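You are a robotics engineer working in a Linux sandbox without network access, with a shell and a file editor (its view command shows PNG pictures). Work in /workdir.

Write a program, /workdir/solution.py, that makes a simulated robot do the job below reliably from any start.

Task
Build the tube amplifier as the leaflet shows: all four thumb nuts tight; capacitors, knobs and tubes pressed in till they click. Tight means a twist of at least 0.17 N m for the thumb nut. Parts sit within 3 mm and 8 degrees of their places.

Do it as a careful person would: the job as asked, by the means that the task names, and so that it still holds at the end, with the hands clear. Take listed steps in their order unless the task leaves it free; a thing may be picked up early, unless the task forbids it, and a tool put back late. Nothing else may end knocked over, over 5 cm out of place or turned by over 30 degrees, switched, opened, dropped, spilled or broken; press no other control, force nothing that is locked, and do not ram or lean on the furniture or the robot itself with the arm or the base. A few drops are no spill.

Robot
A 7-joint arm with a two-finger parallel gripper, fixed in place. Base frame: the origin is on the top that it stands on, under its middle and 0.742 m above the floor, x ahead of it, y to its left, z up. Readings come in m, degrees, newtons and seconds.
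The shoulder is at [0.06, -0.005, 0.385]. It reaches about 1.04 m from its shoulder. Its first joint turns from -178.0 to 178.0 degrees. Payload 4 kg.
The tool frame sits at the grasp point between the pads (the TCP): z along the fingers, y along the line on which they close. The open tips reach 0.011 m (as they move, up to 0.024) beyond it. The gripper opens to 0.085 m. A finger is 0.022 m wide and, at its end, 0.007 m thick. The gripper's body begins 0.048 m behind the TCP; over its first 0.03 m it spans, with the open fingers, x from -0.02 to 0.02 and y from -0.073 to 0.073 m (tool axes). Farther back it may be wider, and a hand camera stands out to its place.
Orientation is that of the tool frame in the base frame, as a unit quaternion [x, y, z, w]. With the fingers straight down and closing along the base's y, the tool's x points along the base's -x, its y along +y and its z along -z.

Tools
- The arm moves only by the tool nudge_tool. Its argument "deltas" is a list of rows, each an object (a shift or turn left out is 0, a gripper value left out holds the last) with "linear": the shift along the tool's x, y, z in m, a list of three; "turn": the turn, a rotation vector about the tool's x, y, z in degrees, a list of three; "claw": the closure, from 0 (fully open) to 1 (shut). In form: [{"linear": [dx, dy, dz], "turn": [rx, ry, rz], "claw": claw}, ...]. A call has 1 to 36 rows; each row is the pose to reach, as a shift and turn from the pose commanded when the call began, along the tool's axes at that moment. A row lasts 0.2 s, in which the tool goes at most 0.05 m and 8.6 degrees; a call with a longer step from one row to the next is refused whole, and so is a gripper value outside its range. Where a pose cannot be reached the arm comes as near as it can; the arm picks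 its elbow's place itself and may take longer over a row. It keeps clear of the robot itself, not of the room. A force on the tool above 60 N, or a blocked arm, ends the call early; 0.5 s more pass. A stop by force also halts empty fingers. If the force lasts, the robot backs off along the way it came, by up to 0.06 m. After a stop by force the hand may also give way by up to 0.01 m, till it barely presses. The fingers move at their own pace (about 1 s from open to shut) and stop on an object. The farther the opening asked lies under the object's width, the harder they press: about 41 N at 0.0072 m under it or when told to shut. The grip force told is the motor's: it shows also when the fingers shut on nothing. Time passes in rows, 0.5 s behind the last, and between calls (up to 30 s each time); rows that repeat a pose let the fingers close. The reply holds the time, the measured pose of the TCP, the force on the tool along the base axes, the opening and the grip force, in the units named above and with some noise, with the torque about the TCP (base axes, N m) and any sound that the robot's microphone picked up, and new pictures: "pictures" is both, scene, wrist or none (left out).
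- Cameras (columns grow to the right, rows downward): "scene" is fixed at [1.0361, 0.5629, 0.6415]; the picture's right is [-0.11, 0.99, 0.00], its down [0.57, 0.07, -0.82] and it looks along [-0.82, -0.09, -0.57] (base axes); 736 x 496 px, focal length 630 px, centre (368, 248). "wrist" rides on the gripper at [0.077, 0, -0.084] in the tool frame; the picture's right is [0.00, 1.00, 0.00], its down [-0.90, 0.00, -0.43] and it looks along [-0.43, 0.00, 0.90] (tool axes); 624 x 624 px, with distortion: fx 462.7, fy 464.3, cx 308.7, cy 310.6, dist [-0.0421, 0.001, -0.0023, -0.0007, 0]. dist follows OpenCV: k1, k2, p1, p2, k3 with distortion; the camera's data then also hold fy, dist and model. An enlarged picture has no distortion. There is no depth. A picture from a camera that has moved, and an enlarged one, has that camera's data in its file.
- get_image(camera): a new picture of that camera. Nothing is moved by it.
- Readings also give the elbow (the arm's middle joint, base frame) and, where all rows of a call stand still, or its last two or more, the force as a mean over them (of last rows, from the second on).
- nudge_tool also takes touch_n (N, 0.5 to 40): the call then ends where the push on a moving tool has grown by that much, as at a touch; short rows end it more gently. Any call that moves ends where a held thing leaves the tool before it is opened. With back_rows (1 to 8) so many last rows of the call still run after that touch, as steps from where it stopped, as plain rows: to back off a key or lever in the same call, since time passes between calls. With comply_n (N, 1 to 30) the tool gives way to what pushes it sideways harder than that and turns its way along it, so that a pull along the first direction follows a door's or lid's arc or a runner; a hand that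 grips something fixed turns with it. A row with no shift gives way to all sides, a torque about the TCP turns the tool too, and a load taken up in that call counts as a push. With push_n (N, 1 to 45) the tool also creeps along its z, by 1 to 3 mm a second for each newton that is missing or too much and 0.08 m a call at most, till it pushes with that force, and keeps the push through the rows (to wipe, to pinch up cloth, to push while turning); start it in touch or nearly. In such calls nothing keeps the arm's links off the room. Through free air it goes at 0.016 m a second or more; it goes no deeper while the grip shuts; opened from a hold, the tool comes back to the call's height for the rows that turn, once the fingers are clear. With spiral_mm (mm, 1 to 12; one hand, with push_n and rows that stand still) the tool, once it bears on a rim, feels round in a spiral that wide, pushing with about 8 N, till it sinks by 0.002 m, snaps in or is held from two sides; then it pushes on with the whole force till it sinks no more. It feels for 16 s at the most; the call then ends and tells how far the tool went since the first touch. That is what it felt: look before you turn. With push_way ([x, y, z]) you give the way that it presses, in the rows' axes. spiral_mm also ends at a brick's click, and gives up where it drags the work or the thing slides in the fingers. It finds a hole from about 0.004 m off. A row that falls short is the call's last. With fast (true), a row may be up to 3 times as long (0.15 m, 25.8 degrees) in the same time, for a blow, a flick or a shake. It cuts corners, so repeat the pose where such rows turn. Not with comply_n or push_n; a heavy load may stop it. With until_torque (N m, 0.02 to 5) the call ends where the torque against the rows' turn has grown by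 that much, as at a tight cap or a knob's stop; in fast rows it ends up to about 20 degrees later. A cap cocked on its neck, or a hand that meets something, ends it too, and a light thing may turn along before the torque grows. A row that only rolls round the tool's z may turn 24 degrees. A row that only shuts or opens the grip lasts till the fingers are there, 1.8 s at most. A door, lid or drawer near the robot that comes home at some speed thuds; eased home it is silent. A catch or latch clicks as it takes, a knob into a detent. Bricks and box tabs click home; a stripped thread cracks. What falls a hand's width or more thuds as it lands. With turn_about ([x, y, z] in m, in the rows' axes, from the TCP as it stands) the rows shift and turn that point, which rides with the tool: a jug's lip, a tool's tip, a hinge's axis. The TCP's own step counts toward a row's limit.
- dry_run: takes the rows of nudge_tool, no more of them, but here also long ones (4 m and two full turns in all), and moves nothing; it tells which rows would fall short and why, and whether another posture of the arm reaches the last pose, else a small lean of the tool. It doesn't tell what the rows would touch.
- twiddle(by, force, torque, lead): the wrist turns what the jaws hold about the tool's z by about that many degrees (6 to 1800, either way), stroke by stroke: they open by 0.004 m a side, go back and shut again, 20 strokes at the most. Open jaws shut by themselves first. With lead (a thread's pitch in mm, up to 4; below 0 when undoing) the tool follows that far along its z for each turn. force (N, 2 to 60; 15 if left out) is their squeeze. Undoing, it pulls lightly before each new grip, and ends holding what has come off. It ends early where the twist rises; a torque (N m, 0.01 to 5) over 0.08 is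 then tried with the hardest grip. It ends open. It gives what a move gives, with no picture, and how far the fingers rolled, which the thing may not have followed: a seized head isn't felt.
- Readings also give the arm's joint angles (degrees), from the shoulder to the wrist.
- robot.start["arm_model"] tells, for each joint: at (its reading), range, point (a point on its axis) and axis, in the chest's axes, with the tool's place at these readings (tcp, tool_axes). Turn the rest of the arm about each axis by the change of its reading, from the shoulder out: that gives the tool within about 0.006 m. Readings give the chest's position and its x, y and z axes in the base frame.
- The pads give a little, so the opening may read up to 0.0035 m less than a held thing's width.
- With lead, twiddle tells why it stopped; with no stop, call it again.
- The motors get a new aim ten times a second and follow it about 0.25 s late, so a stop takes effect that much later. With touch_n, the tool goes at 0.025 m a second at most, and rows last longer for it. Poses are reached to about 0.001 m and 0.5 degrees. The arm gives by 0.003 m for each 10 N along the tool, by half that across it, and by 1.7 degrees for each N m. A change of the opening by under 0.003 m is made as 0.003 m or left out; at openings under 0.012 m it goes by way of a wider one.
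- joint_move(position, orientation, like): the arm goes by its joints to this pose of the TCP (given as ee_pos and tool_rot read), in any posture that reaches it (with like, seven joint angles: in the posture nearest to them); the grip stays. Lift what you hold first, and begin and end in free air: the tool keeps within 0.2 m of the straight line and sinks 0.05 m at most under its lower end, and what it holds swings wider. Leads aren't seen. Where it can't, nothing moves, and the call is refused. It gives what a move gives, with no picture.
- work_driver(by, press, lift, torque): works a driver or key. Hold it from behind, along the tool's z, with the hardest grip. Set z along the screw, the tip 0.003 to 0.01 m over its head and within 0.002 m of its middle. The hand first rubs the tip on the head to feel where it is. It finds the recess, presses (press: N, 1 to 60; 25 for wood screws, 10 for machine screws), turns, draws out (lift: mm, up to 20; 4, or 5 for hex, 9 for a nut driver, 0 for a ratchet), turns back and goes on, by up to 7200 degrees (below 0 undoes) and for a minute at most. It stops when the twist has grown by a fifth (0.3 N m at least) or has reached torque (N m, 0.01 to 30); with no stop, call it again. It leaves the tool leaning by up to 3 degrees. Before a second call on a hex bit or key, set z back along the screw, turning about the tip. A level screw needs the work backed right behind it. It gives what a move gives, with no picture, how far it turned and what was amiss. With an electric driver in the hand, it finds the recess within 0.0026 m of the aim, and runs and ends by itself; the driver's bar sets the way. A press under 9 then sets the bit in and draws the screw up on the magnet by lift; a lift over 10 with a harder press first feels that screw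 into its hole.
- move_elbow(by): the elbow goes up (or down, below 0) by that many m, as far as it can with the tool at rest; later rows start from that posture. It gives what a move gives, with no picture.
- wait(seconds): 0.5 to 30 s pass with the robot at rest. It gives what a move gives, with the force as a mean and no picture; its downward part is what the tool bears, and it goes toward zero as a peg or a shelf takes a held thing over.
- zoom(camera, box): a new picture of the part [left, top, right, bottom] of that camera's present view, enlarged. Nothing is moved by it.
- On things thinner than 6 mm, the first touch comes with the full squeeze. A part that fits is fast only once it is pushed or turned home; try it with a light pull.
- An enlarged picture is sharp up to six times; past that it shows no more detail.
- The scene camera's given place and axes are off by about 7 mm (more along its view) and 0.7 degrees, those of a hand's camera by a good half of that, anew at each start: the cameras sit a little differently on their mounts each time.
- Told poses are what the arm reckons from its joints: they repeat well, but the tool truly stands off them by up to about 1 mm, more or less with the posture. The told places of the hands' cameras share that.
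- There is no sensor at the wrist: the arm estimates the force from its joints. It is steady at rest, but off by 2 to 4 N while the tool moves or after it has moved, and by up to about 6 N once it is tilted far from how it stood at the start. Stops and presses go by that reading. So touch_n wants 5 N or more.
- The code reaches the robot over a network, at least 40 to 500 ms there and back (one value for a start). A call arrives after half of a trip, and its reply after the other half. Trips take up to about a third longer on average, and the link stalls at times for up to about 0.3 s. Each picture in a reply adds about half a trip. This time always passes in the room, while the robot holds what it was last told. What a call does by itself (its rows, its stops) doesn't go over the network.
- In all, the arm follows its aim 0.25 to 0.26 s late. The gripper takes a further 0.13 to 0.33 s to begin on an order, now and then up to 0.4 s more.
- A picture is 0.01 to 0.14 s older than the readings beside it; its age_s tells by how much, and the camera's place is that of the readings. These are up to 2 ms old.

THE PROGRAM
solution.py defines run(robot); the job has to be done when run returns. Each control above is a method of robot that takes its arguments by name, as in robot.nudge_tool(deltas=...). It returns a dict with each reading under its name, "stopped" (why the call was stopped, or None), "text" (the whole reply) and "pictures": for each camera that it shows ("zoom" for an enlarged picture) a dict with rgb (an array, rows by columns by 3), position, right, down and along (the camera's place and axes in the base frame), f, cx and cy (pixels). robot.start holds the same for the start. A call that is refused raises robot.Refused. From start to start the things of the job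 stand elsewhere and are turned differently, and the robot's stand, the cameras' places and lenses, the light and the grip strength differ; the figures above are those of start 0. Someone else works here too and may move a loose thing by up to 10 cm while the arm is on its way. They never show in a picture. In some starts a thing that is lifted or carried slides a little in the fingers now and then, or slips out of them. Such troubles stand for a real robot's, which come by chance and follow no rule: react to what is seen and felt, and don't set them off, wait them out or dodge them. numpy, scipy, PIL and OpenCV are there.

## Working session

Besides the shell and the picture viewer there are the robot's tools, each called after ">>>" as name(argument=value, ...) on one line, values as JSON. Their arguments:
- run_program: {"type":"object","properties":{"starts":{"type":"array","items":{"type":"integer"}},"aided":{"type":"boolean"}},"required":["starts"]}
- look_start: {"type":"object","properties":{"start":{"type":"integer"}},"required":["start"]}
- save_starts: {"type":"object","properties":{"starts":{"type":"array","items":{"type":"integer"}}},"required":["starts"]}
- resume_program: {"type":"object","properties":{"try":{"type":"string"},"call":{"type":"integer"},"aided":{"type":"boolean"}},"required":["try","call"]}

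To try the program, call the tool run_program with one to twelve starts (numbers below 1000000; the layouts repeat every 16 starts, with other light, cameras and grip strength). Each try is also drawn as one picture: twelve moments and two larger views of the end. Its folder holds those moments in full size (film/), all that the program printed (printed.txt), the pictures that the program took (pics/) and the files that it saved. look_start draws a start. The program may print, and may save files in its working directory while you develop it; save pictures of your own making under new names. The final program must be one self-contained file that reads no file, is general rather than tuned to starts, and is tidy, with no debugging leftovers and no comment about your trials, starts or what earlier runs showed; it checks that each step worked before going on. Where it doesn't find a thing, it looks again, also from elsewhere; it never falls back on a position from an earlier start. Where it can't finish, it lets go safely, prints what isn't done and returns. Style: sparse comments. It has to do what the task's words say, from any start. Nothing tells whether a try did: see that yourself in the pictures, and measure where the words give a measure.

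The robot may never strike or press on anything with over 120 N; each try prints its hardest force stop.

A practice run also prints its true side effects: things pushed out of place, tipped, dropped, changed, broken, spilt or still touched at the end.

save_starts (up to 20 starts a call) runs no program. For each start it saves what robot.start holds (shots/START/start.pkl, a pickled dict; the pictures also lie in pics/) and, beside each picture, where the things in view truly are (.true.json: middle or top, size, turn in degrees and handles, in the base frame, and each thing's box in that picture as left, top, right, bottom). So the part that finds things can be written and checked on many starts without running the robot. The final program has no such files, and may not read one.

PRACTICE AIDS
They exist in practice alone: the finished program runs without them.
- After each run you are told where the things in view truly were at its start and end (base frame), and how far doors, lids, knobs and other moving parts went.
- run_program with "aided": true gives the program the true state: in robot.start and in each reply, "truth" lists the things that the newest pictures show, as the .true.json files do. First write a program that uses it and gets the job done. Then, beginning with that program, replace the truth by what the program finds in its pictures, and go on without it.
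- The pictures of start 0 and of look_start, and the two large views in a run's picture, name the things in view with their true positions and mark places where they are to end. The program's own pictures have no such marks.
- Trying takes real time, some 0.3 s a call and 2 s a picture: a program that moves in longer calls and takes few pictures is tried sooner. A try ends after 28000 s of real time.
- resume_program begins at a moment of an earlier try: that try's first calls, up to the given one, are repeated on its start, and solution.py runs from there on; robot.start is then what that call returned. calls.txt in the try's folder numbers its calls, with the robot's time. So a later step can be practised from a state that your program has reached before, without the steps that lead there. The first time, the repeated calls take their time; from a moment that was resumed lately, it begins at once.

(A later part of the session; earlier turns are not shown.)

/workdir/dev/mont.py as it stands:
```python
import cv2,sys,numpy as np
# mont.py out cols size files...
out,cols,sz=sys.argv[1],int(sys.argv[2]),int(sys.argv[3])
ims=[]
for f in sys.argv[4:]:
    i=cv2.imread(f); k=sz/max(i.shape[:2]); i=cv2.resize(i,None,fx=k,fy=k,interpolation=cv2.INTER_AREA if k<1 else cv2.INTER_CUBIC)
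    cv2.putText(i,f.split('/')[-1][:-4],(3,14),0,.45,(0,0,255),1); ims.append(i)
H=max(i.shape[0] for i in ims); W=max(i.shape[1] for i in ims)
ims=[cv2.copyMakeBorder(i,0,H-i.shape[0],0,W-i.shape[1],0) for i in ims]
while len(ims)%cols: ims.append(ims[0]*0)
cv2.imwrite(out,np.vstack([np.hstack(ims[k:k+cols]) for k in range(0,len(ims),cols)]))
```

>>> run_program(starts=[3213,3201,3211,3200,3203,3205,3209,3214,3208,3202,3207,3210])

```text
start 3213: the program ran to its end; ended at 2230 s after 779 calls; force stops 0; side effects: none; picture: runs/053_start3213/film.png
truly, at the start (base frame, m): amplifier plinth middle [0.412, 0.417, 0.039], turned 13.0 degrees; circuit board middle [0.143, 0.427, 0.025], turned 13.0 degrees; cover plate middle [0.672, 0.493, 0.021], turned 13.0 degrees; brass spacer middle [0.101, 0.278, 0.016], turned 13.0 degrees; brass spacer middle [0.149, 0.29, 0.016], turned 13.0 degrees; brass spacer middle [0.338, 0.21, 0.007], turned 68.0 degrees; brass spacer middle [0.464, 0.175, 0.007], turned -60.0 degrees; capacitor middle [0.478, 0.557, 0.011], turned 41.0 degrees; capacitor middle [0.254, 0.538, 0.011], turned -69.0 degrees; thumb nut middle [0.631, 0.299, -0.001], turned -152.0 degrees; thumb nut middle [0.639, 0.357, 0.008], turned 147.0 degrees; thumb nut middle [0.731, 0.192, -0.001], turned 6.0 degrees; thumb nut middle [0.715, 0.326, 0.005], turned -59.0 degrees; amplifier tube middle [0.423, 0.533, 0.016], turned 151.0 degrees; amplifier tube middle [0.616, 0.758, 0.007], turned 101.0 degrees; control knob middle [0.552, 0.224, 0.002], turned -130.0 degrees
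truly, at the end (base frame, m): amplifier plinth middle [0.412, 0.417, 0.039], turned 13.0 degrees; circuit board middle [0.412, 0.418, 0.056], turned 13.0 degrees; cover plate middle [0.411, 0.417, 0.082], turned 13.0 degrees; brass spacer middle [0.337, 0.352, 0.05], turned -15.0 degrees; thumb nut middle [0.508, 0.392, 0.073], turned 136.0 degrees; thumb nut middle [0.316, 0.442, 0.073], turned 169.0 degrees; thumb nut middle [0.488, 0.482, 0.073], turned -5.0 degrees; thumb nut middle [0.337, 0.353, 0.073], turned 82.0 degrees; amplifier tube middle [0.462, 0.446, 0.094], turned -55.0 degrees; amplifier tube middle [0.355, 0.421, 0.094], turned 11.0 degrees; control knob middle [0.464, 0.393, 0.077], turned -160.0 degrees; control knob middle [0.376, 0.373, 0.077], turned 92.0 degrees; control knob middle [0.42, 0.383, 0.077], turned 123.0 degrees; project board middle [0.41, 0.427, 0.004], turned 13.0 degrees; amplifier leaflet middle [0.35, 0.685, 0.126], turned 13.0 degrees
The amplifier is built.

start 3201: the program ran to its end; ended at 2321 s after 847 calls; force stops 0; side effects: none; picture: runs/053_start3201/film.png
truly, at the start (base frame, m): amplifier plinth middle [0.504, 0.316, 0.037], turned 0.0 degrees; circuit board middle [0.243, 0.384, 0.023], turned 0.0 degrees; cover plate middle [0.773, 0.333, 0.019], turned 0.0 degrees; brass spacer middle [0.169, 0.248, 0.014], turned 0.0 degrees; brass spacer middle [0.219, 0.249, 0.014], turned 0.0 degrees; brass spacer middle [0.308, 0.149, 0.005], turned -154.0 degrees; brass spacer middle [0.649, 0.088, 0.005], turned 176.0 degrees; capacitor middle [0.391, 0.427, 0.009], turned -88.0 degrees; capacitor middle [0.607, 0.429, 0.009], turned 60.0 degrees; thumb nut middle [0.676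, 0.157, 0.002], turned -149.0 degrees; thumb nut middle [0.908, 0.154, -0.003], turned -113.0 degrees; thumb nut middle [0.75, -0.001, -0.003], turned -178.0 degrees; thumb nut middle [0.744, 0.095, -0.003], turned 22.0 degrees; amplifier tube middle [0.546, 0.463, 0.014], turned -156.0 degrees; amplifier tube middle [0.758, 0.443, 0.038], turned 0.0 degrees; control knob middle [0.434, 0.17, 0.009], turned 149.0 degrees
truly, at the end (base frame, m): amplifier plinth middle [0.504, 0.316, 0.037], turned 0.0 degrees; circuit board middle [0.505, 0.317, 0.054], turned 0.0 degrees; cover plate middle [0.504, 0.316, 0.08], turned 1.0 degrees; brass spacer middle [0.593, 0.271, 0.048], turned -36.0 degrees; brass spacer middle [0.592, 0.362, 0.048], turned -38.0 degrees; brass spacer middle [0.416, 0.269, 0.048], turned -32.0 degrees; thumb nut middle [0.592, 0.363, 0.071], turned -95.0 degrees; thumb nut middle [0.416, 0.269, 0.071], turned -150.0 degrees; thumb nut middle [0.592, 0.271, 0.071], turned -165.0 degrees; thumb nut middle [0.416, 0.361, 0.071], turned 12.0 degrees; amplifier tube middle [0.45, 0.332, 0.092], turned 111.0 degrees; amplifier tube middle [0.56, 0.333, 0.092], turned -1.0 degrees; control knob middle [0.46, 0.28, 0.075], turned 88.0 degrees; control knob middle [0.55, 0.281, 0.075], turned 168.0 degrees; control knob middle [0.505, 0.281, 0.075], turned -38.0 degrees; project board middle [0.504, 0.326, 0.002], turned 0.0 degrees
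circuit board: the circuit board is not where it was
circuit board: the arm stopped on its way (stopped in row 4: the held thing left the tool; the commanded pose is now the measured one)
spacer: the arm stopped on its way (stopped in row 10: the held thing left the tool; the commanded pose is now the measured one)
knob: the arm stopped on its way (stopped in row 8: the held thing left the tool; the commanded pose is now the measured one)
The amplifier is built.

start 3211: the program ran to its end; ended at 2132 s after 817 calls; force stops 0; side effects: none; picture: runs/053_start3211/film.png
truly, at the start (base frame, m): amplifier plinth middle [0.262, 0.495, 0.04], turned 32.0 degrees; circuit board middle [0.004, 0.419, 0.026], turned 32.0 degrees; cover plate middle [0.484, 0.649, 0.021], turned 32.0 degrees; brass spacer middle [0.011, 0.264, 0.017], turned 32.0 degrees; brass spacer middle [0.053, 0.29, 0.017], turned 32.0 degrees; brass spacer middle [0.173, 0.349, 0.017], turned -163.0 degrees; brass spacer middle [0.335, 0.226, 0.008], turned -87.0 degrees; capacitor middle [0.152, 0.391, 0.012], turned -82.0 degrees; capacitor middle [0.153, 0.546, 0.012], turned 61.0 degrees; thumb nut middle [0.515, 0.373, 0.0], turned 152.0 degrees; thumb nut middle [0.721, 0.584, 0.0], turned -166.0 degrees; thumb nut middle [0.645, 0.573, 0.009], turned -58.0 degrees; thumb nut middle [0.595, 0.48, 0.0], turned 136.0 degrees; amplifier tube middle [0.297, 0.673, 0.016], turned 66.0 degrees; amplifier tube middle [0.35, 0.812, 0.007], turned -23.0 degrees; control knob middle [0.214, 0.314, 0.011], turned 84.0 degrees
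truly, at the end (base frame, m): amplifier plinth middle [0.262, 0.495, 0.04], turned 31.0 degrees; circuit board middle [0.263, 0.496, 0.057], turned 31.0 degrees; cover plate middle [0.263, 0.496, 0.083], turned 31.0 degrees; brass spacer middle [0.362, 0.502, 0.05], turned -4.0 degrees; brass spacer middle [0.313, 0.581, 0.05], turned -61.0 degrees; thumb nut middle [0.163, 0.489, 0.073], turned 177.0 degrees; thumb nut middle [0.361, 0.502, 0.073], turned -160.0 degrees; thumb nut middle [0.211, 0.41, 0.073], turned -53.0 degrees; thumb nut middle [0.314, 0.58, 0.073], turned 150.0 degrees; amplifier tube middle [0.301, 0.539, 0.095], turned 7.0 degrees; amplifier tube middle [0.207, 0.481, 0.095], turned -58.0 degrees; control knob middle [0.281, 0.466, 0.077], turned 136.0 degrees; control knob middle [0.32, 0.489, 0.077], turned 127.0 degrees; control knob middle [0.243, 0.442, 0.077], turned -156.0 degrees; project board middle [0.257, 0.504, 0.005], turned 32.0 degrees; amplifier leaflet middle [0.118, 0.729, 0.126], turned 32.0 degrees
circuit board: the circuit board is not where it was
The amplifier is built.

start 3200: the program ran to its end; ended at 2081 s after 771 calls; force stops 0; side effects: none; picture: runs/053_start3200/film.png
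truly, at the start (base frame, m): amplifier plinth middle [0.159, 0.549, 0.044], turned 42.0 degrees; circuit board middle [-0.081, 0.426, 0.03], turned 42.0 degrees; cover plate middle [0.349, 0.742, 0.026], turned 42.0 degrees; brass spacer middle [-0.046, 0.276, 0.021], turned 42.0 degrees; brass spacer middle [-0.009, 0.31, 0.021], turned 42.0 degrees; brass spacer middle [0.197, 0.308, 0.012], turned -108.0 degrees; brass spacer middle [0.153, 0.226, 0.012], turned -61.0 degrees; capacitor middle [-0.002, 0.593, 0.016], turned -54.0 degrees; capacitor middle [0.048, 0.623, 0.016], turned -66.0 degrees; thumb nut middle [0.405, 0.51, 0.004], turned -61.0 degrees; thumb nut middle [0.494, 0.616, 0.004], turned -53.0 degrees; thumb nut middle [0.521, 0.667, 0.01], turned 87.0 degrees; thumb nut middle [0.514, 0.544, 0.004], turned 43.0 degrees; amplifier tube middle [0.15, 0.698, 0.021], turned -103.0 degrees; amplifier tube middle [0.214, 0.858, 0.016], turned 74.0 degrees; control knob middle [0.32, 0.528, 0.016], turned 32.0 degrees
truly, at the end (base frame, m): amplifier plinth middle [0.159, 0.55, 0.044], turned 42.0 degrees; circuit board middle [0.159, 0.551, 0.061], turned 42.0 degrees; cover plate middle [0.159, 0.55, 0.087], turned 42.0 degrees; brass spacer middle [0.193, 0.643, 0.055], turned 103.0 degrees; brass spacer middle [0.255, 0.576, 0.055], turned 50.0 degrees; thumb nut middle [0.063, 0.525, 0.078], turned -34.0 degrees; thumb nut middle [0.255, 0.575, 0.078], turned -127.0 degrees; thumb nut middle [0.125, 0.456, 0.078], turned 163.0 degrees; thumb nut middle [0.193, 0.643, 0.078], turned 69.0 degrees; amplifier tube middle [0.189, 0.599, 0.099], turned 21.0 degrees; amplifier tube middle [0.108, 0.526, 0.099], turned 154.0 degrees; control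 knob middle [0.15, 0.494, 0.082], turned 35.0 degrees; control knob middle [0.183, 0.524, 0.082], turned -132.0 degrees; control knob middle [0.217, 0.554, 0.082], turned -64.0 degrees; project board middle [0.152, 0.557, 0.009], turned 42.0 degrees; amplifier leaflet middle [-0.036, 0.745, 0.131], turned 42.0 degrees
The amplifier is built.

start 3203: the program ran to its end; ended at 1864 s after 729 calls; force stops 0; side effects: none; picture: runs/053_start3203/film.png
truly, at the start (base frame, m): amplifier plinth middle [0.413, 0.408, 0.046], turned 10.0 degrees; circuit board middle [0.144, 0.43, 0.032], turned 10.0 degrees; cover plate middle [0.675, 0.471, 0.027], turned 10.0 degrees; brass spacer middle [0.177, 0.193, 0.006], turned 9.0 degrees; brass spacer middle [0.144, 0.293, 0.023], turned 10.0 degrees; brass spacer middle [0.477, 0.182, 0.014], turned -100.0 degrees; brass spacer middle [0.353, 0.206, 0.014], turned -111.0 degrees; capacitor middle [0.38, 0.534, 0.018], turned -34.0 degrees; capacitor middle [0.3, 0.54, 0.018], turned 44.0 degrees; thumb nut middle [0.623, 0.321, 0.015], turned -74.0 degrees; thumb nut middle [0.634, 0.253, 0.006], turned -81.0 degrees; thumb nut middle [0.847, 0.361, 0.015], turned 163.0 degrees; thumb nut middle [0.671, 0.152, 0.006], turned -98.0 degrees; amplifier tube middle [0.484, 0.568, 0.022], turned 19.0 degrees; amplifier tube middle [0.641, 0.576, 0.047], turned 10.0 degrees; control knob middle [0.284, 0.155, 0.008], turned 141.0 degrees
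truly, at the end (base frame, m): amplifier plinth middle [0.413, 0.408, 0.046], turned 10.0 degrees; circuit board middle [0.413, 0.409, 0.063], turned 10.0 degrees; cover plate middle [0.413, 0.409, 0.089], turned 10.0 degrees; brass spacer middle [0.508, 0.379, 0.056], turned -29.0 degrees; brass spacer middle [0.491, 0.47, 0.056], turned -61.0 degrees; thumb nut middle [0.508, 0.379, 0.08], turned 54.0 degrees; thumb nut middle [0.318, 0.438, 0.079], turned -51.0 degrees; thumb nut middle [0.335, 0.347, 0.079], turned -172.0 degrees; thumb nut middle [0.491, 0.469, 0.08], turned 50.0 degrees; amplifier tube middle [0.356, 0.415, 0.101], turned -94.0 degrees; amplifier tube middle [0.465, 0.435, 0.101], turned 12.0 degrees; control knob middle [0.376, 0.366, 0.084], turned 158.0 degrees; control knob middle [0.42, 0.374, 0.084], turned -144.0 degrees; control knob middle [0.464, 0.382, 0.084], turned 153.0 degrees; project board middle [0.411, 0.418, 0.011], turned 10.0 degrees; amplifier leaflet middle [0.363, 0.678, 0.132], turned 10.0 degrees
The amplifier is built.

start 3205: the program ran to its end; ended at 2121 s after 711 calls; force stops 0; side effects: none; picture: runs/053_start3205/film.png
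truly, at the start (base frame, m): amplifier plinth middle [0.421, 0.419, 0.039], turned 12.0 degrees; circuit board middle [0.152, 0.435, 0.025], turned 12.0 degrees; cover plate middle [0.682, 0.489, 0.021], turned 12.0 degrees; brass spacer middle [0.106, 0.288, 0.016], turned 12.0 degrees; brass spacer middle [0.155, 0.298, 0.016], turned 12.0 degrees; brass spacer middle [0.357, 0.135, 0.007], turned -52.0 degrees; brass spacer middle [0.545, 0.325, 0.016], turned -160.0 degrees; capacitor middle [0.34, 0.535, 0.011], turned 28.0 degrees; capacitor middle [0.393, 0.559, 0.011], turned -165.0 degrees; thumb nut middle [0.604, 0.318, 0.008], turned 127.0 degrees; thumb nut middle [0.832, 0.368, 0.008], turned 39.0 degrees; thumb nut middle [0.671, 0.225, -0.001], turned 144.0 degrees; thumb nut middle [0.695, 0.303, -0.001], turned 152.0 degrees; amplifier tube middle [0.49, 0.553, 0.015], turned -174.0 degrees; amplifier tube middle [0.645, 0.593, 0.04], turned 12.0 degrees; control knob middle [0.449, 0.212, 0.002], turned 71.0 degrees
truly, at the end (base frame, m): amplifier plinth middle [0.422, 0.42, 0.039], turned 12.0 degrees; circuit board middle [0.422, 0.42, 0.056], turned 12.0 degrees; cover plate middle [0.422, 0.42, 0.082], turned 12.0 degrees; brass spacer middle [0.345, 0.356, 0.05], turned -17.0 degrees; brass spacer middle [0.518, 0.393, 0.05], turned -27.0 degrees; thumb nut middle [0.499, 0.483, 0.072], turned 88.0 degrees; thumb nut middle [0.345, 0.357, 0.073], turned 99.0 degrees; thumb nut middle [0.326, 0.447, 0.073], turned 175.0 degrees; thumb nut middle [0.517, 0.392, 0.073], turned 97.0 degrees; amplifier tube middle [0.365, 0.424, 0.094], turned 131.0 degrees; amplifier tube middle [0.473, 0.446, 0.094], turned 22.0 degrees; control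 knob middle [0.43, 0.384, 0.077], turned 142.0 degrees; control knob middle [0.386, 0.375, 0.077], turned 79.0 degrees; control knob middle [0.474, 0.393, 0.077], turned -57.0 degrees; project board middle [0.419, 0.429, 0.004], turned 12.0 degrees; amplifier leaflet middle [0.365, 0.688, 0.126], turned 12.0 degrees
The amplifier is built.

start 3209: the program ran to its end; ended at 1995 s after 723 calls; force stops 0; side effects: none; picture: runs/053_start3209/film.png
truly, at the start (base frame, m): amplifier plinth middle [0.221, 0.518, 0.045], turned 34.0 degrees; circuit board middle [-0.034, 0.433, 0.032], turned 34.0 degrees; cover plate middle [0.438, 0.68, 0.027], turned 34.0 degrees; brass spacer middle [-0.022, 0.279, 0.023], turned 34.0 degrees; brass spacer middle [0.02, 0.306, 0.023], turned 34.0 degrees; brass spacer middle [0.151, 0.268, 0.006], turned 35.0 degrees; brass spacer middle [0.252, 0.386, 0.023], turned 136.0 degrees; capacitor middle [0.03, 0.562, 0.018], turned -116.0 degrees; capacitor middle [0.138, 0.608, 0.018], turned -33.0 degrees; thumb nut middle [0.468, 0.422, 0.006], turned -163.0 degrees; thumb nut middle [0.519, 0.478, 0.006], turned 65.0 degrees; thumb nut middle [0.603, 0.601, 0.015], turned -65.0 degrees; thumb nut middle [0.485, 0.562, 0.015], turned 91.0 degrees; amplifier tube middle [0.17, 0.654, 0.022], turned -164.0 degrees; amplifier tube middle [0.365, 0.763, 0.046], turned 34.0 degrees; control knob middle [0.362, 0.411, 0.008], turned 114.0 degrees
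truly, at the end (base frame, m): amplifier plinth middle [0.222, 0.518, 0.045], turned 34.0 degrees; circuit board middle [0.222, 0.519, 0.062], turned 34.0 degrees; cover plate middle [0.222, 0.519, 0.088], turned 34.0 degrees; brass spacer middle [0.27, 0.606, 0.056], turned 51.0 degrees; brass spacer middle [0.32, 0.529, 0.056], turned 11.0 degrees; brass spacer middle [0.174, 0.432, 0.056], turned 121.0 degrees; thumb nut middle [0.27, 0.605, 0.079], turned -149.0 degrees; thumb nut middle [0.32, 0.529, 0.079], turned 75.0 degrees; thumb nut middle [0.174, 0.431, 0.079], turned 131.0 degrees; thumb nut middle [0.123, 0.508, 0.079], turned 109.0 degrees; amplifier tube middle [0.167, 0.502, 0.1], turned -143.0 degrees; amplifier tube middle [0.259, 0.563, 0.1], turned 37.0 degrees; control knob middle [0.279, 0.514, 0.083], turned 14.0 degrees; control knob middle [0.242, 0.489, 0.083], turned 104.0 degrees; control knob middle [0.204, 0.465, 0.083], turned -88.0 degrees; project board middle [0.216, 0.527, 0.011], turned 34.0 degrees
thumb nut: the arm stopped on its way (stopped in row 5: the held thing left the tool; the commanded pose is now the measured one)
The amplifier is built.

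start 3214: the program ran to its end; ended at 2115 s after 702 calls; force stops 0; side effects: none; picture: runs/053_start3214/film.png
truly, at the start (base frame, m): amplifier plinth middle [0.366, 0.422, 0.043], turned -167.0 degrees; circuit board middle [0.077, 0.424, 0.029], turned 12.0 degrees; cover plate middle [0.607, 0.482, 0.025], turned 12.0 degrees; brass spacer middle [0.033, 0.276, 0.02], turned 12.0 degrees; brass spacer middle [0.082, 0.286, 0.02], turned 12.0 degrees; brass spacer middle [0.376, 0.249, 0.011], turned 31.0 degrees; brass spacer middle [0.334, 0.215, 0.011], turned -10.0 degrees; capacitor middle [0.315, 0.53, 0.015], turned 109.0 degrees; capacitor middle [0.348, 0.544, 0.017], turned 12.0 degrees; thumb nut middle [0.572, 0.301, 0.009], turned -100.0 degrees; thumb nut middle [0.591, 0.372, 0.012], turned 12.0 degrees; thumb nut middle [0.682, 0.323, 0.009], turned -122.0 degrees; thumb nut middle [0.621, 0.297, 0.003], turned 94.0 degrees; amplifier tube middle [0.403, 0.566, 0.019], turned -112.0 degrees; amplifier tube middle [0.558, 0.625, 0.019], turned -171.0 degrees; control knob middle [0.441, 0.226, 0.006], turned 140.0 degrees
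truly, at the end (base frame, m): amplifier plinth middle [0.366, 0.423, 0.043], turned -167.0 degrees; circuit board middle [0.367, 0.424, 0.06], turned 13.0 degrees; cover plate middle [0.367, 0.423, 0.086], turned 13.0 degrees; brass spacer middle [0.462, 0.398, 0.053], turned -24.0 degrees; brass spacer middle [0.291, 0.358, 0.053], turned -15.0 degrees; brass spacer middle [0.441, 0.488, 0.053], turned -15.0 degrees; thumb nut middle [0.291, 0.358, 0.076], turned 20.0 degrees; thumb nut middle [0.27, 0.447, 0.076], turned -19.0 degrees; thumb nut middle [0.463, 0.398, 0.076], turned 23.0 degrees; thumb nut middle [0.441, 0.488, 0.076], turned 44.0 degrees; amplifier tube middle [0.417, 0.452, 0.098], turned -3.0 degrees; amplifier tube middle [0.31, 0.427, 0.098], turned 122.0 degrees; control knob middle [0.419, 0.399, 0.081], turned 111.0 degrees; control knob middle [0.331, 0.378, 0.081], turned 133.0 degrees; control knob middle [0.375, 0.389, 0.081], turned 65.0 degrees; project board middle [0.344, 0.421, 0.008], turned 12.0 degrees
The amplifier is built.

start 3208: the program ran to its end; ended at 2096 s after 762 calls; force stops 0; side effects: none; picture: runs/053_start3208/film.png
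truly, at the start (base frame, m): amplifier plinth middle [0.452, 0.296, 0.045], turned 2.0 degrees; circuit board middle [0.19, 0.357, 0.031], turned 2.0 degrees; cover plate middle [0.721, 0.32, 0.027], turned 2.0 degrees; brass spacer middle [0.12, 0.219, 0.022], turned 2.0 degrees; brass spacer middle [0.169, 0.221, 0.022], turned 2.0 degrees; brass spacer middle [0.286, 0.133, 0.013], turned 38.0 degrees; brass spacer middle [0.415, 0.084, 0.013], turned -24.0 degrees; capacitor middle [0.313, 0.402, 0.017], turned -129.0 degrees; capacitor middle [0.478, 0.427, 0.019], turned 2.0 degrees; thumb nut middle [0.613, 0.166, 0.014], turned 86.0 degrees; thumb nut middle [0.681, 0.136, 0.005], turned -155.0 degrees; thumb nut middle [0.664, 0.069, 0.005], turned -126.0 degrees; thumb nut middle [0.792, 0.182, 0.014], turned -71.0 degrees; amplifier tube middle [0.534, 0.434, 0.022], turned -75.0 degrees; amplifier tube middle [0.786, 0.566, 0.013], turned 39.0 degrees; control knob middle [0.434, 0.17, 0.017], turned 107.0 degrees
truly, at the end (base frame, m): amplifier plinth middle [0.453, 0.296, 0.045], turned 2.0 degrees; circuit board middle [0.454, 0.296, 0.062], turned 2.0 degrees; cover plate middle [0.453, 0.297, 0.088], turned 2.0 degrees; brass spacer middle [0.366, 0.247, 0.056], turned -57.0 degrees; brass spacer middle [0.539, 0.346, 0.056], turned -37.0 degrees; brass spacer middle [0.542, 0.253, 0.056], turned 54.0 degrees; thumb nut middle [0.539, 0.346, 0.079], turned 101.0 degrees; thumb nut middle [0.542, 0.254, 0.079], turned -176.0 degrees; thumb nut middle [0.363, 0.339, 0.078], turned -148.0 degrees; thumb nut middle [0.367, 0.247, 0.079], turned -65.0 degrees; amplifier tube middle [0.508, 0.314, 0.1], turned -36.0 degrees; amplifier tube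 middle [0.398, 0.311, 0.1], turned -122.0 degrees; control knob middle [0.5, 0.262, 0.083], turned 76.0 degrees; control knob middle [0.455, 0.26, 0.083], turned 167.0 degrees; control knob middle [0.41, 0.259, 0.083], turned 51.0 degrees; project board middle [0.452, 0.306, 0.01], turned 2.0 degrees
The amplifier is built.

start 3202: the program ran to its end; ended at 1930 s after 721 calls; force stops 0; side effects: none; picture: runs/053_start3202/film.png
truly, at the start (base frame, m): amplifier plinth middle [0.475, 0.267, 0.042], turned -3.0 degrees; circuit board middle [0.219, 0.35, 0.028], turned -3.0 degrees; cover plate middle [0.746, 0.268, 0.023], turned -3.0 degrees; brass spacer middle [0.182, 0.138, 0.019], turned -100.0 degrees; brass spacer middle [0.188, 0.216, 0.019], turned -3.0 degrees; brass spacer middle [0.332, 0.011, 0.01], turned 92.0 degrees; brass spacer middle [0.433, 0.051, 0.01], turned -161.0 degrees; capacitor middle [0.399, 0.425, 0.014], turned -16.0 degrees; capacitor middle [0.348, 0.42, 0.014], turned -132.0 degrees; thumb nut middle [0.646, 0.168, 0.011], turned -3.0 degrees; thumb nut middle [0.697, 0.088, 0.002], turned 77.0 degrees; thumb nut middle [0.79, 0.107, 0.011], turned 60.0 degrees; thumb nut middle [0.712, 0.137, 0.011], turned -54.0 degrees; amplifier tube middle [0.49, 0.397, 0.018], turned -84.0 degrees; amplifier tube middle [0.736, 0.379, 0.042], turned -3.0 degrees; control knob middle [0.386, 0.158, 0.013], turned 107.0 degrees
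truly, at the end (base frame, m): amplifier plinth middle [0.476, 0.267, 0.042], turned -3.0 degrees; circuit board middle [0.476, 0.267, 0.059], turned -3.0 degrees; cover plate middle [0.476, 0.267, 0.085], turned -3.0 degrees; brass spacer middle [0.386, 0.226, 0.052], turned -142.0 degrees; brass spacer middle [0.562, 0.217, 0.052], turned -41.0 degrees; brass spacer middle [0.566, 0.309, 0.052], turned 119.0 degrees; thumb nut middle [0.39, 0.317, 0.075], turned -33.0 degrees; thumb nut middle [0.561, 0.216, 0.075], turned 54.0 degrees; thumb nut middle [0.386, 0.225, 0.075], turned 68.0 degrees; thumb nut middle [0.566, 0.308, 0.075], turned -48.0 degrees; amplifier tube middle [0.422, 0.286, 0.097], turned 105.0 degrees; amplifier tube middle [0.532, 0.28, 0.097], turned -5.0 degrees; control knob middle [0.474, 0.231, 0.079], turned 150.0 degrees; control knob middle [0.429, 0.234, 0.079], turned 48.0 degrees; control knob middle [0.519, 0.228, 0.079], turned 6.0 degrees; project board middle [0.476, 0.277, 0.007], turned -3.0 degrees
knob: the knob is not where it was
The amplifier is built.

start 3207: the program ran to its end; ended at 2224 s after 776 calls; force stops 0; side effects: none; picture: runs/053_start3207/film.png
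truly, at the start (base frame, m): amplifier plinth middle [0.447, 0.222, 0.041], turned -12.0 degrees; circuit board middle [0.206, 0.344, 0.027], turned -12.0 degrees; cover plate middle [0.714, 0.182, 0.023], turned -12.0 degrees; brass spacer middle [0.134, 0.119, 0.009], turned -154.0 degrees; brass spacer middle [0.154, 0.217, 0.018], turned -12.0 degrees; brass spacer middle [0.242, 0.038, 0.009], turned 125.0 degrees; brass spacer middle [0.463, 0.074, 0.018], turned -1.0 degrees; capacitor middle [0.415, 0.359, 0.013], turned 158.0 degrees; capacitor middle [0.366, 0.354, 0.013], turned 133.0 degrees; thumb nut middle [0.616, 0.055, 0.01], turned -178.0 degrees; thumb nut middle [0.612, -0.006, 0.001], turned -16.0 degrees; thumb nut middle [0.761, 0.046, 0.01], turned 80.0 degrees; thumb nut middle [0.715, -0.004, 0.001], turned 61.0 degrees; amplifier tube middle [0.607, 0.292, 0.017], turned 153.0 degrees; amplifier tube middle [0.828, 0.402, 0.008], turned 32.0 degrees; control knob middle [0.398, 0.007, 0.004], turned 8.0 degrees
truly, at the end (base frame, m): amplifier plinth middle [0.447, 0.222, 0.041], turned -12.0 degrees; circuit board middle [0.448, 0.223, 0.058], turned -12.0 degrees; cover plate middle [0.447, 0.222, 0.084], turned -12.0 degrees; brass spacer middle [0.352, 0.195, 0.051], turned -79.0 degrees; brass spacer middle [0.524, 0.16, 0.051], turned 130.0 degrees; thumb nut middle [0.543, 0.249, 0.074], turned -166.0 degrees; thumb nut middle [0.37, 0.285, 0.074], turned -37.0 degrees; thumb nut middle [0.524, 0.159, 0.075], turned 114.0 degrees; thumb nut middle [0.351, 0.195, 0.074], turned 8.0 degrees; amplifier tube middle [0.505, 0.227, 0.096], turned 39.0 degrees; amplifier tube middle [0.397, 0.25, 0.096], turned -102.0 degrees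; control knob middle [0.484, 0.178, 0.079], turned -13.0 degrees; control knob middle [0.44, 0.187, 0.079], turned -126.0 degrees; control knob middle [0.396, 0.197, 0.079], turned -67.0 degrees; project board middle [0.449, 0.232, 0.006], turned -12.0 degrees; amplifier leaflet middle [0.503, 0.491, 0.128], turned -12.0 degrees
circuit board: the circuit board is not where it was
capacitor: the arm stopped on its way (stopped in row 36: the held thing left the tool; the commanded pose is now the measured one)
The amplifier is built.

start 3210: the program ran to its end; ended at 1995 s after 777 calls; force stops 0; side effects: none; picture: runs/053_start3210/film.png
truly, at the start (base frame, m): amplifier plinth middle [0.23, 0.526, 0.037], turned 32.0 degrees; circuit board middle [-0.028, 0.449, 0.023], turned 32.0 degrees; cover plate middle [0.452, 0.681, 0.018], turned 32.0 degrees; brass spacer middle [-0.02, 0.294, 0.014], turned 32.0 degrees; brass spacer middle [0.069, 0.233, -0.003], turned 31.0 degrees; brass spacer middle [0.358, 0.34, 0.005], turned 131.0 degrees; brass spacer middle [0.124, 0.237, 0.005], turned 109.0 degrees; capacitor middle [0.126, 0.578, 0.009], turned 5.0 degrees; capacitor middle [0.074, 0.565, 0.009], turned -111.0 degrees; thumb nut middle [0.463, 0.487, 0.003], turned 44.0 degrees; thumb nut middle [0.474, 0.571, 0.006], turned 32.0 degrees; thumb nut middle [0.512, 0.514, 0.002], turned -41.0 degrees; thumb nut middle [0.556, 0.57, 0.006], turned 20.0 degrees; amplifier tube middle [0.228, 0.695, 0.013], turned -44.0 degrees; amplifier tube middle [0.381, 0.767, 0.038], turned 32.0 degrees; control knob middle [0.351, 0.39, -0.001], turned -28.0 degrees
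truly, at the end (base frame, m): amplifier plinth middle [0.231, 0.526, 0.037], turned 32.0 degrees; circuit board middle [0.231, 0.526, 0.054], turned 32.0 degrees; cover plate middle [0.23, 0.527, 0.08], turned 32.0 degrees; thumb nut middle [0.33, 0.534, 0.07], turned -178.0 degrees; thumb nut middle [0.132, 0.519, 0.07], turned 17.0 degrees; thumb nut middle [0.281, 0.612, 0.07], turned 75.0 degrees; thumb nut middle [0.18, 0.441, 0.07], turned 40.0 degrees; amplifier tube middle [0.176, 0.511, 0.092], turned 71.0 degrees; amplifier tube middle [0.269, 0.569, 0.092], turned 39.0 degrees; control knob middle [0.288, 0.52, 0.075], turned -74.0 degrees; control knob middle [0.25, 0.496, 0.075], turned -4.0 degrees; control knob middle [0.212, 0.472, 0.075], turned 179.0 degrees; project board middle [0.225, 0.535, 0.002], turned 32.0 degrees; amplifier leaflet middle [0.086, 0.76, 0.124], turned 32.0 degrees
The amplifier is built.
```

```bash
cd /workdir; python3 dev/mont.py dev/m0.png 4 330 $(for d in runs/053_*; do ls $d/pics/*.png | sort -t/ -k4 -n | tail -1; done)
```

```text
(no output)
```

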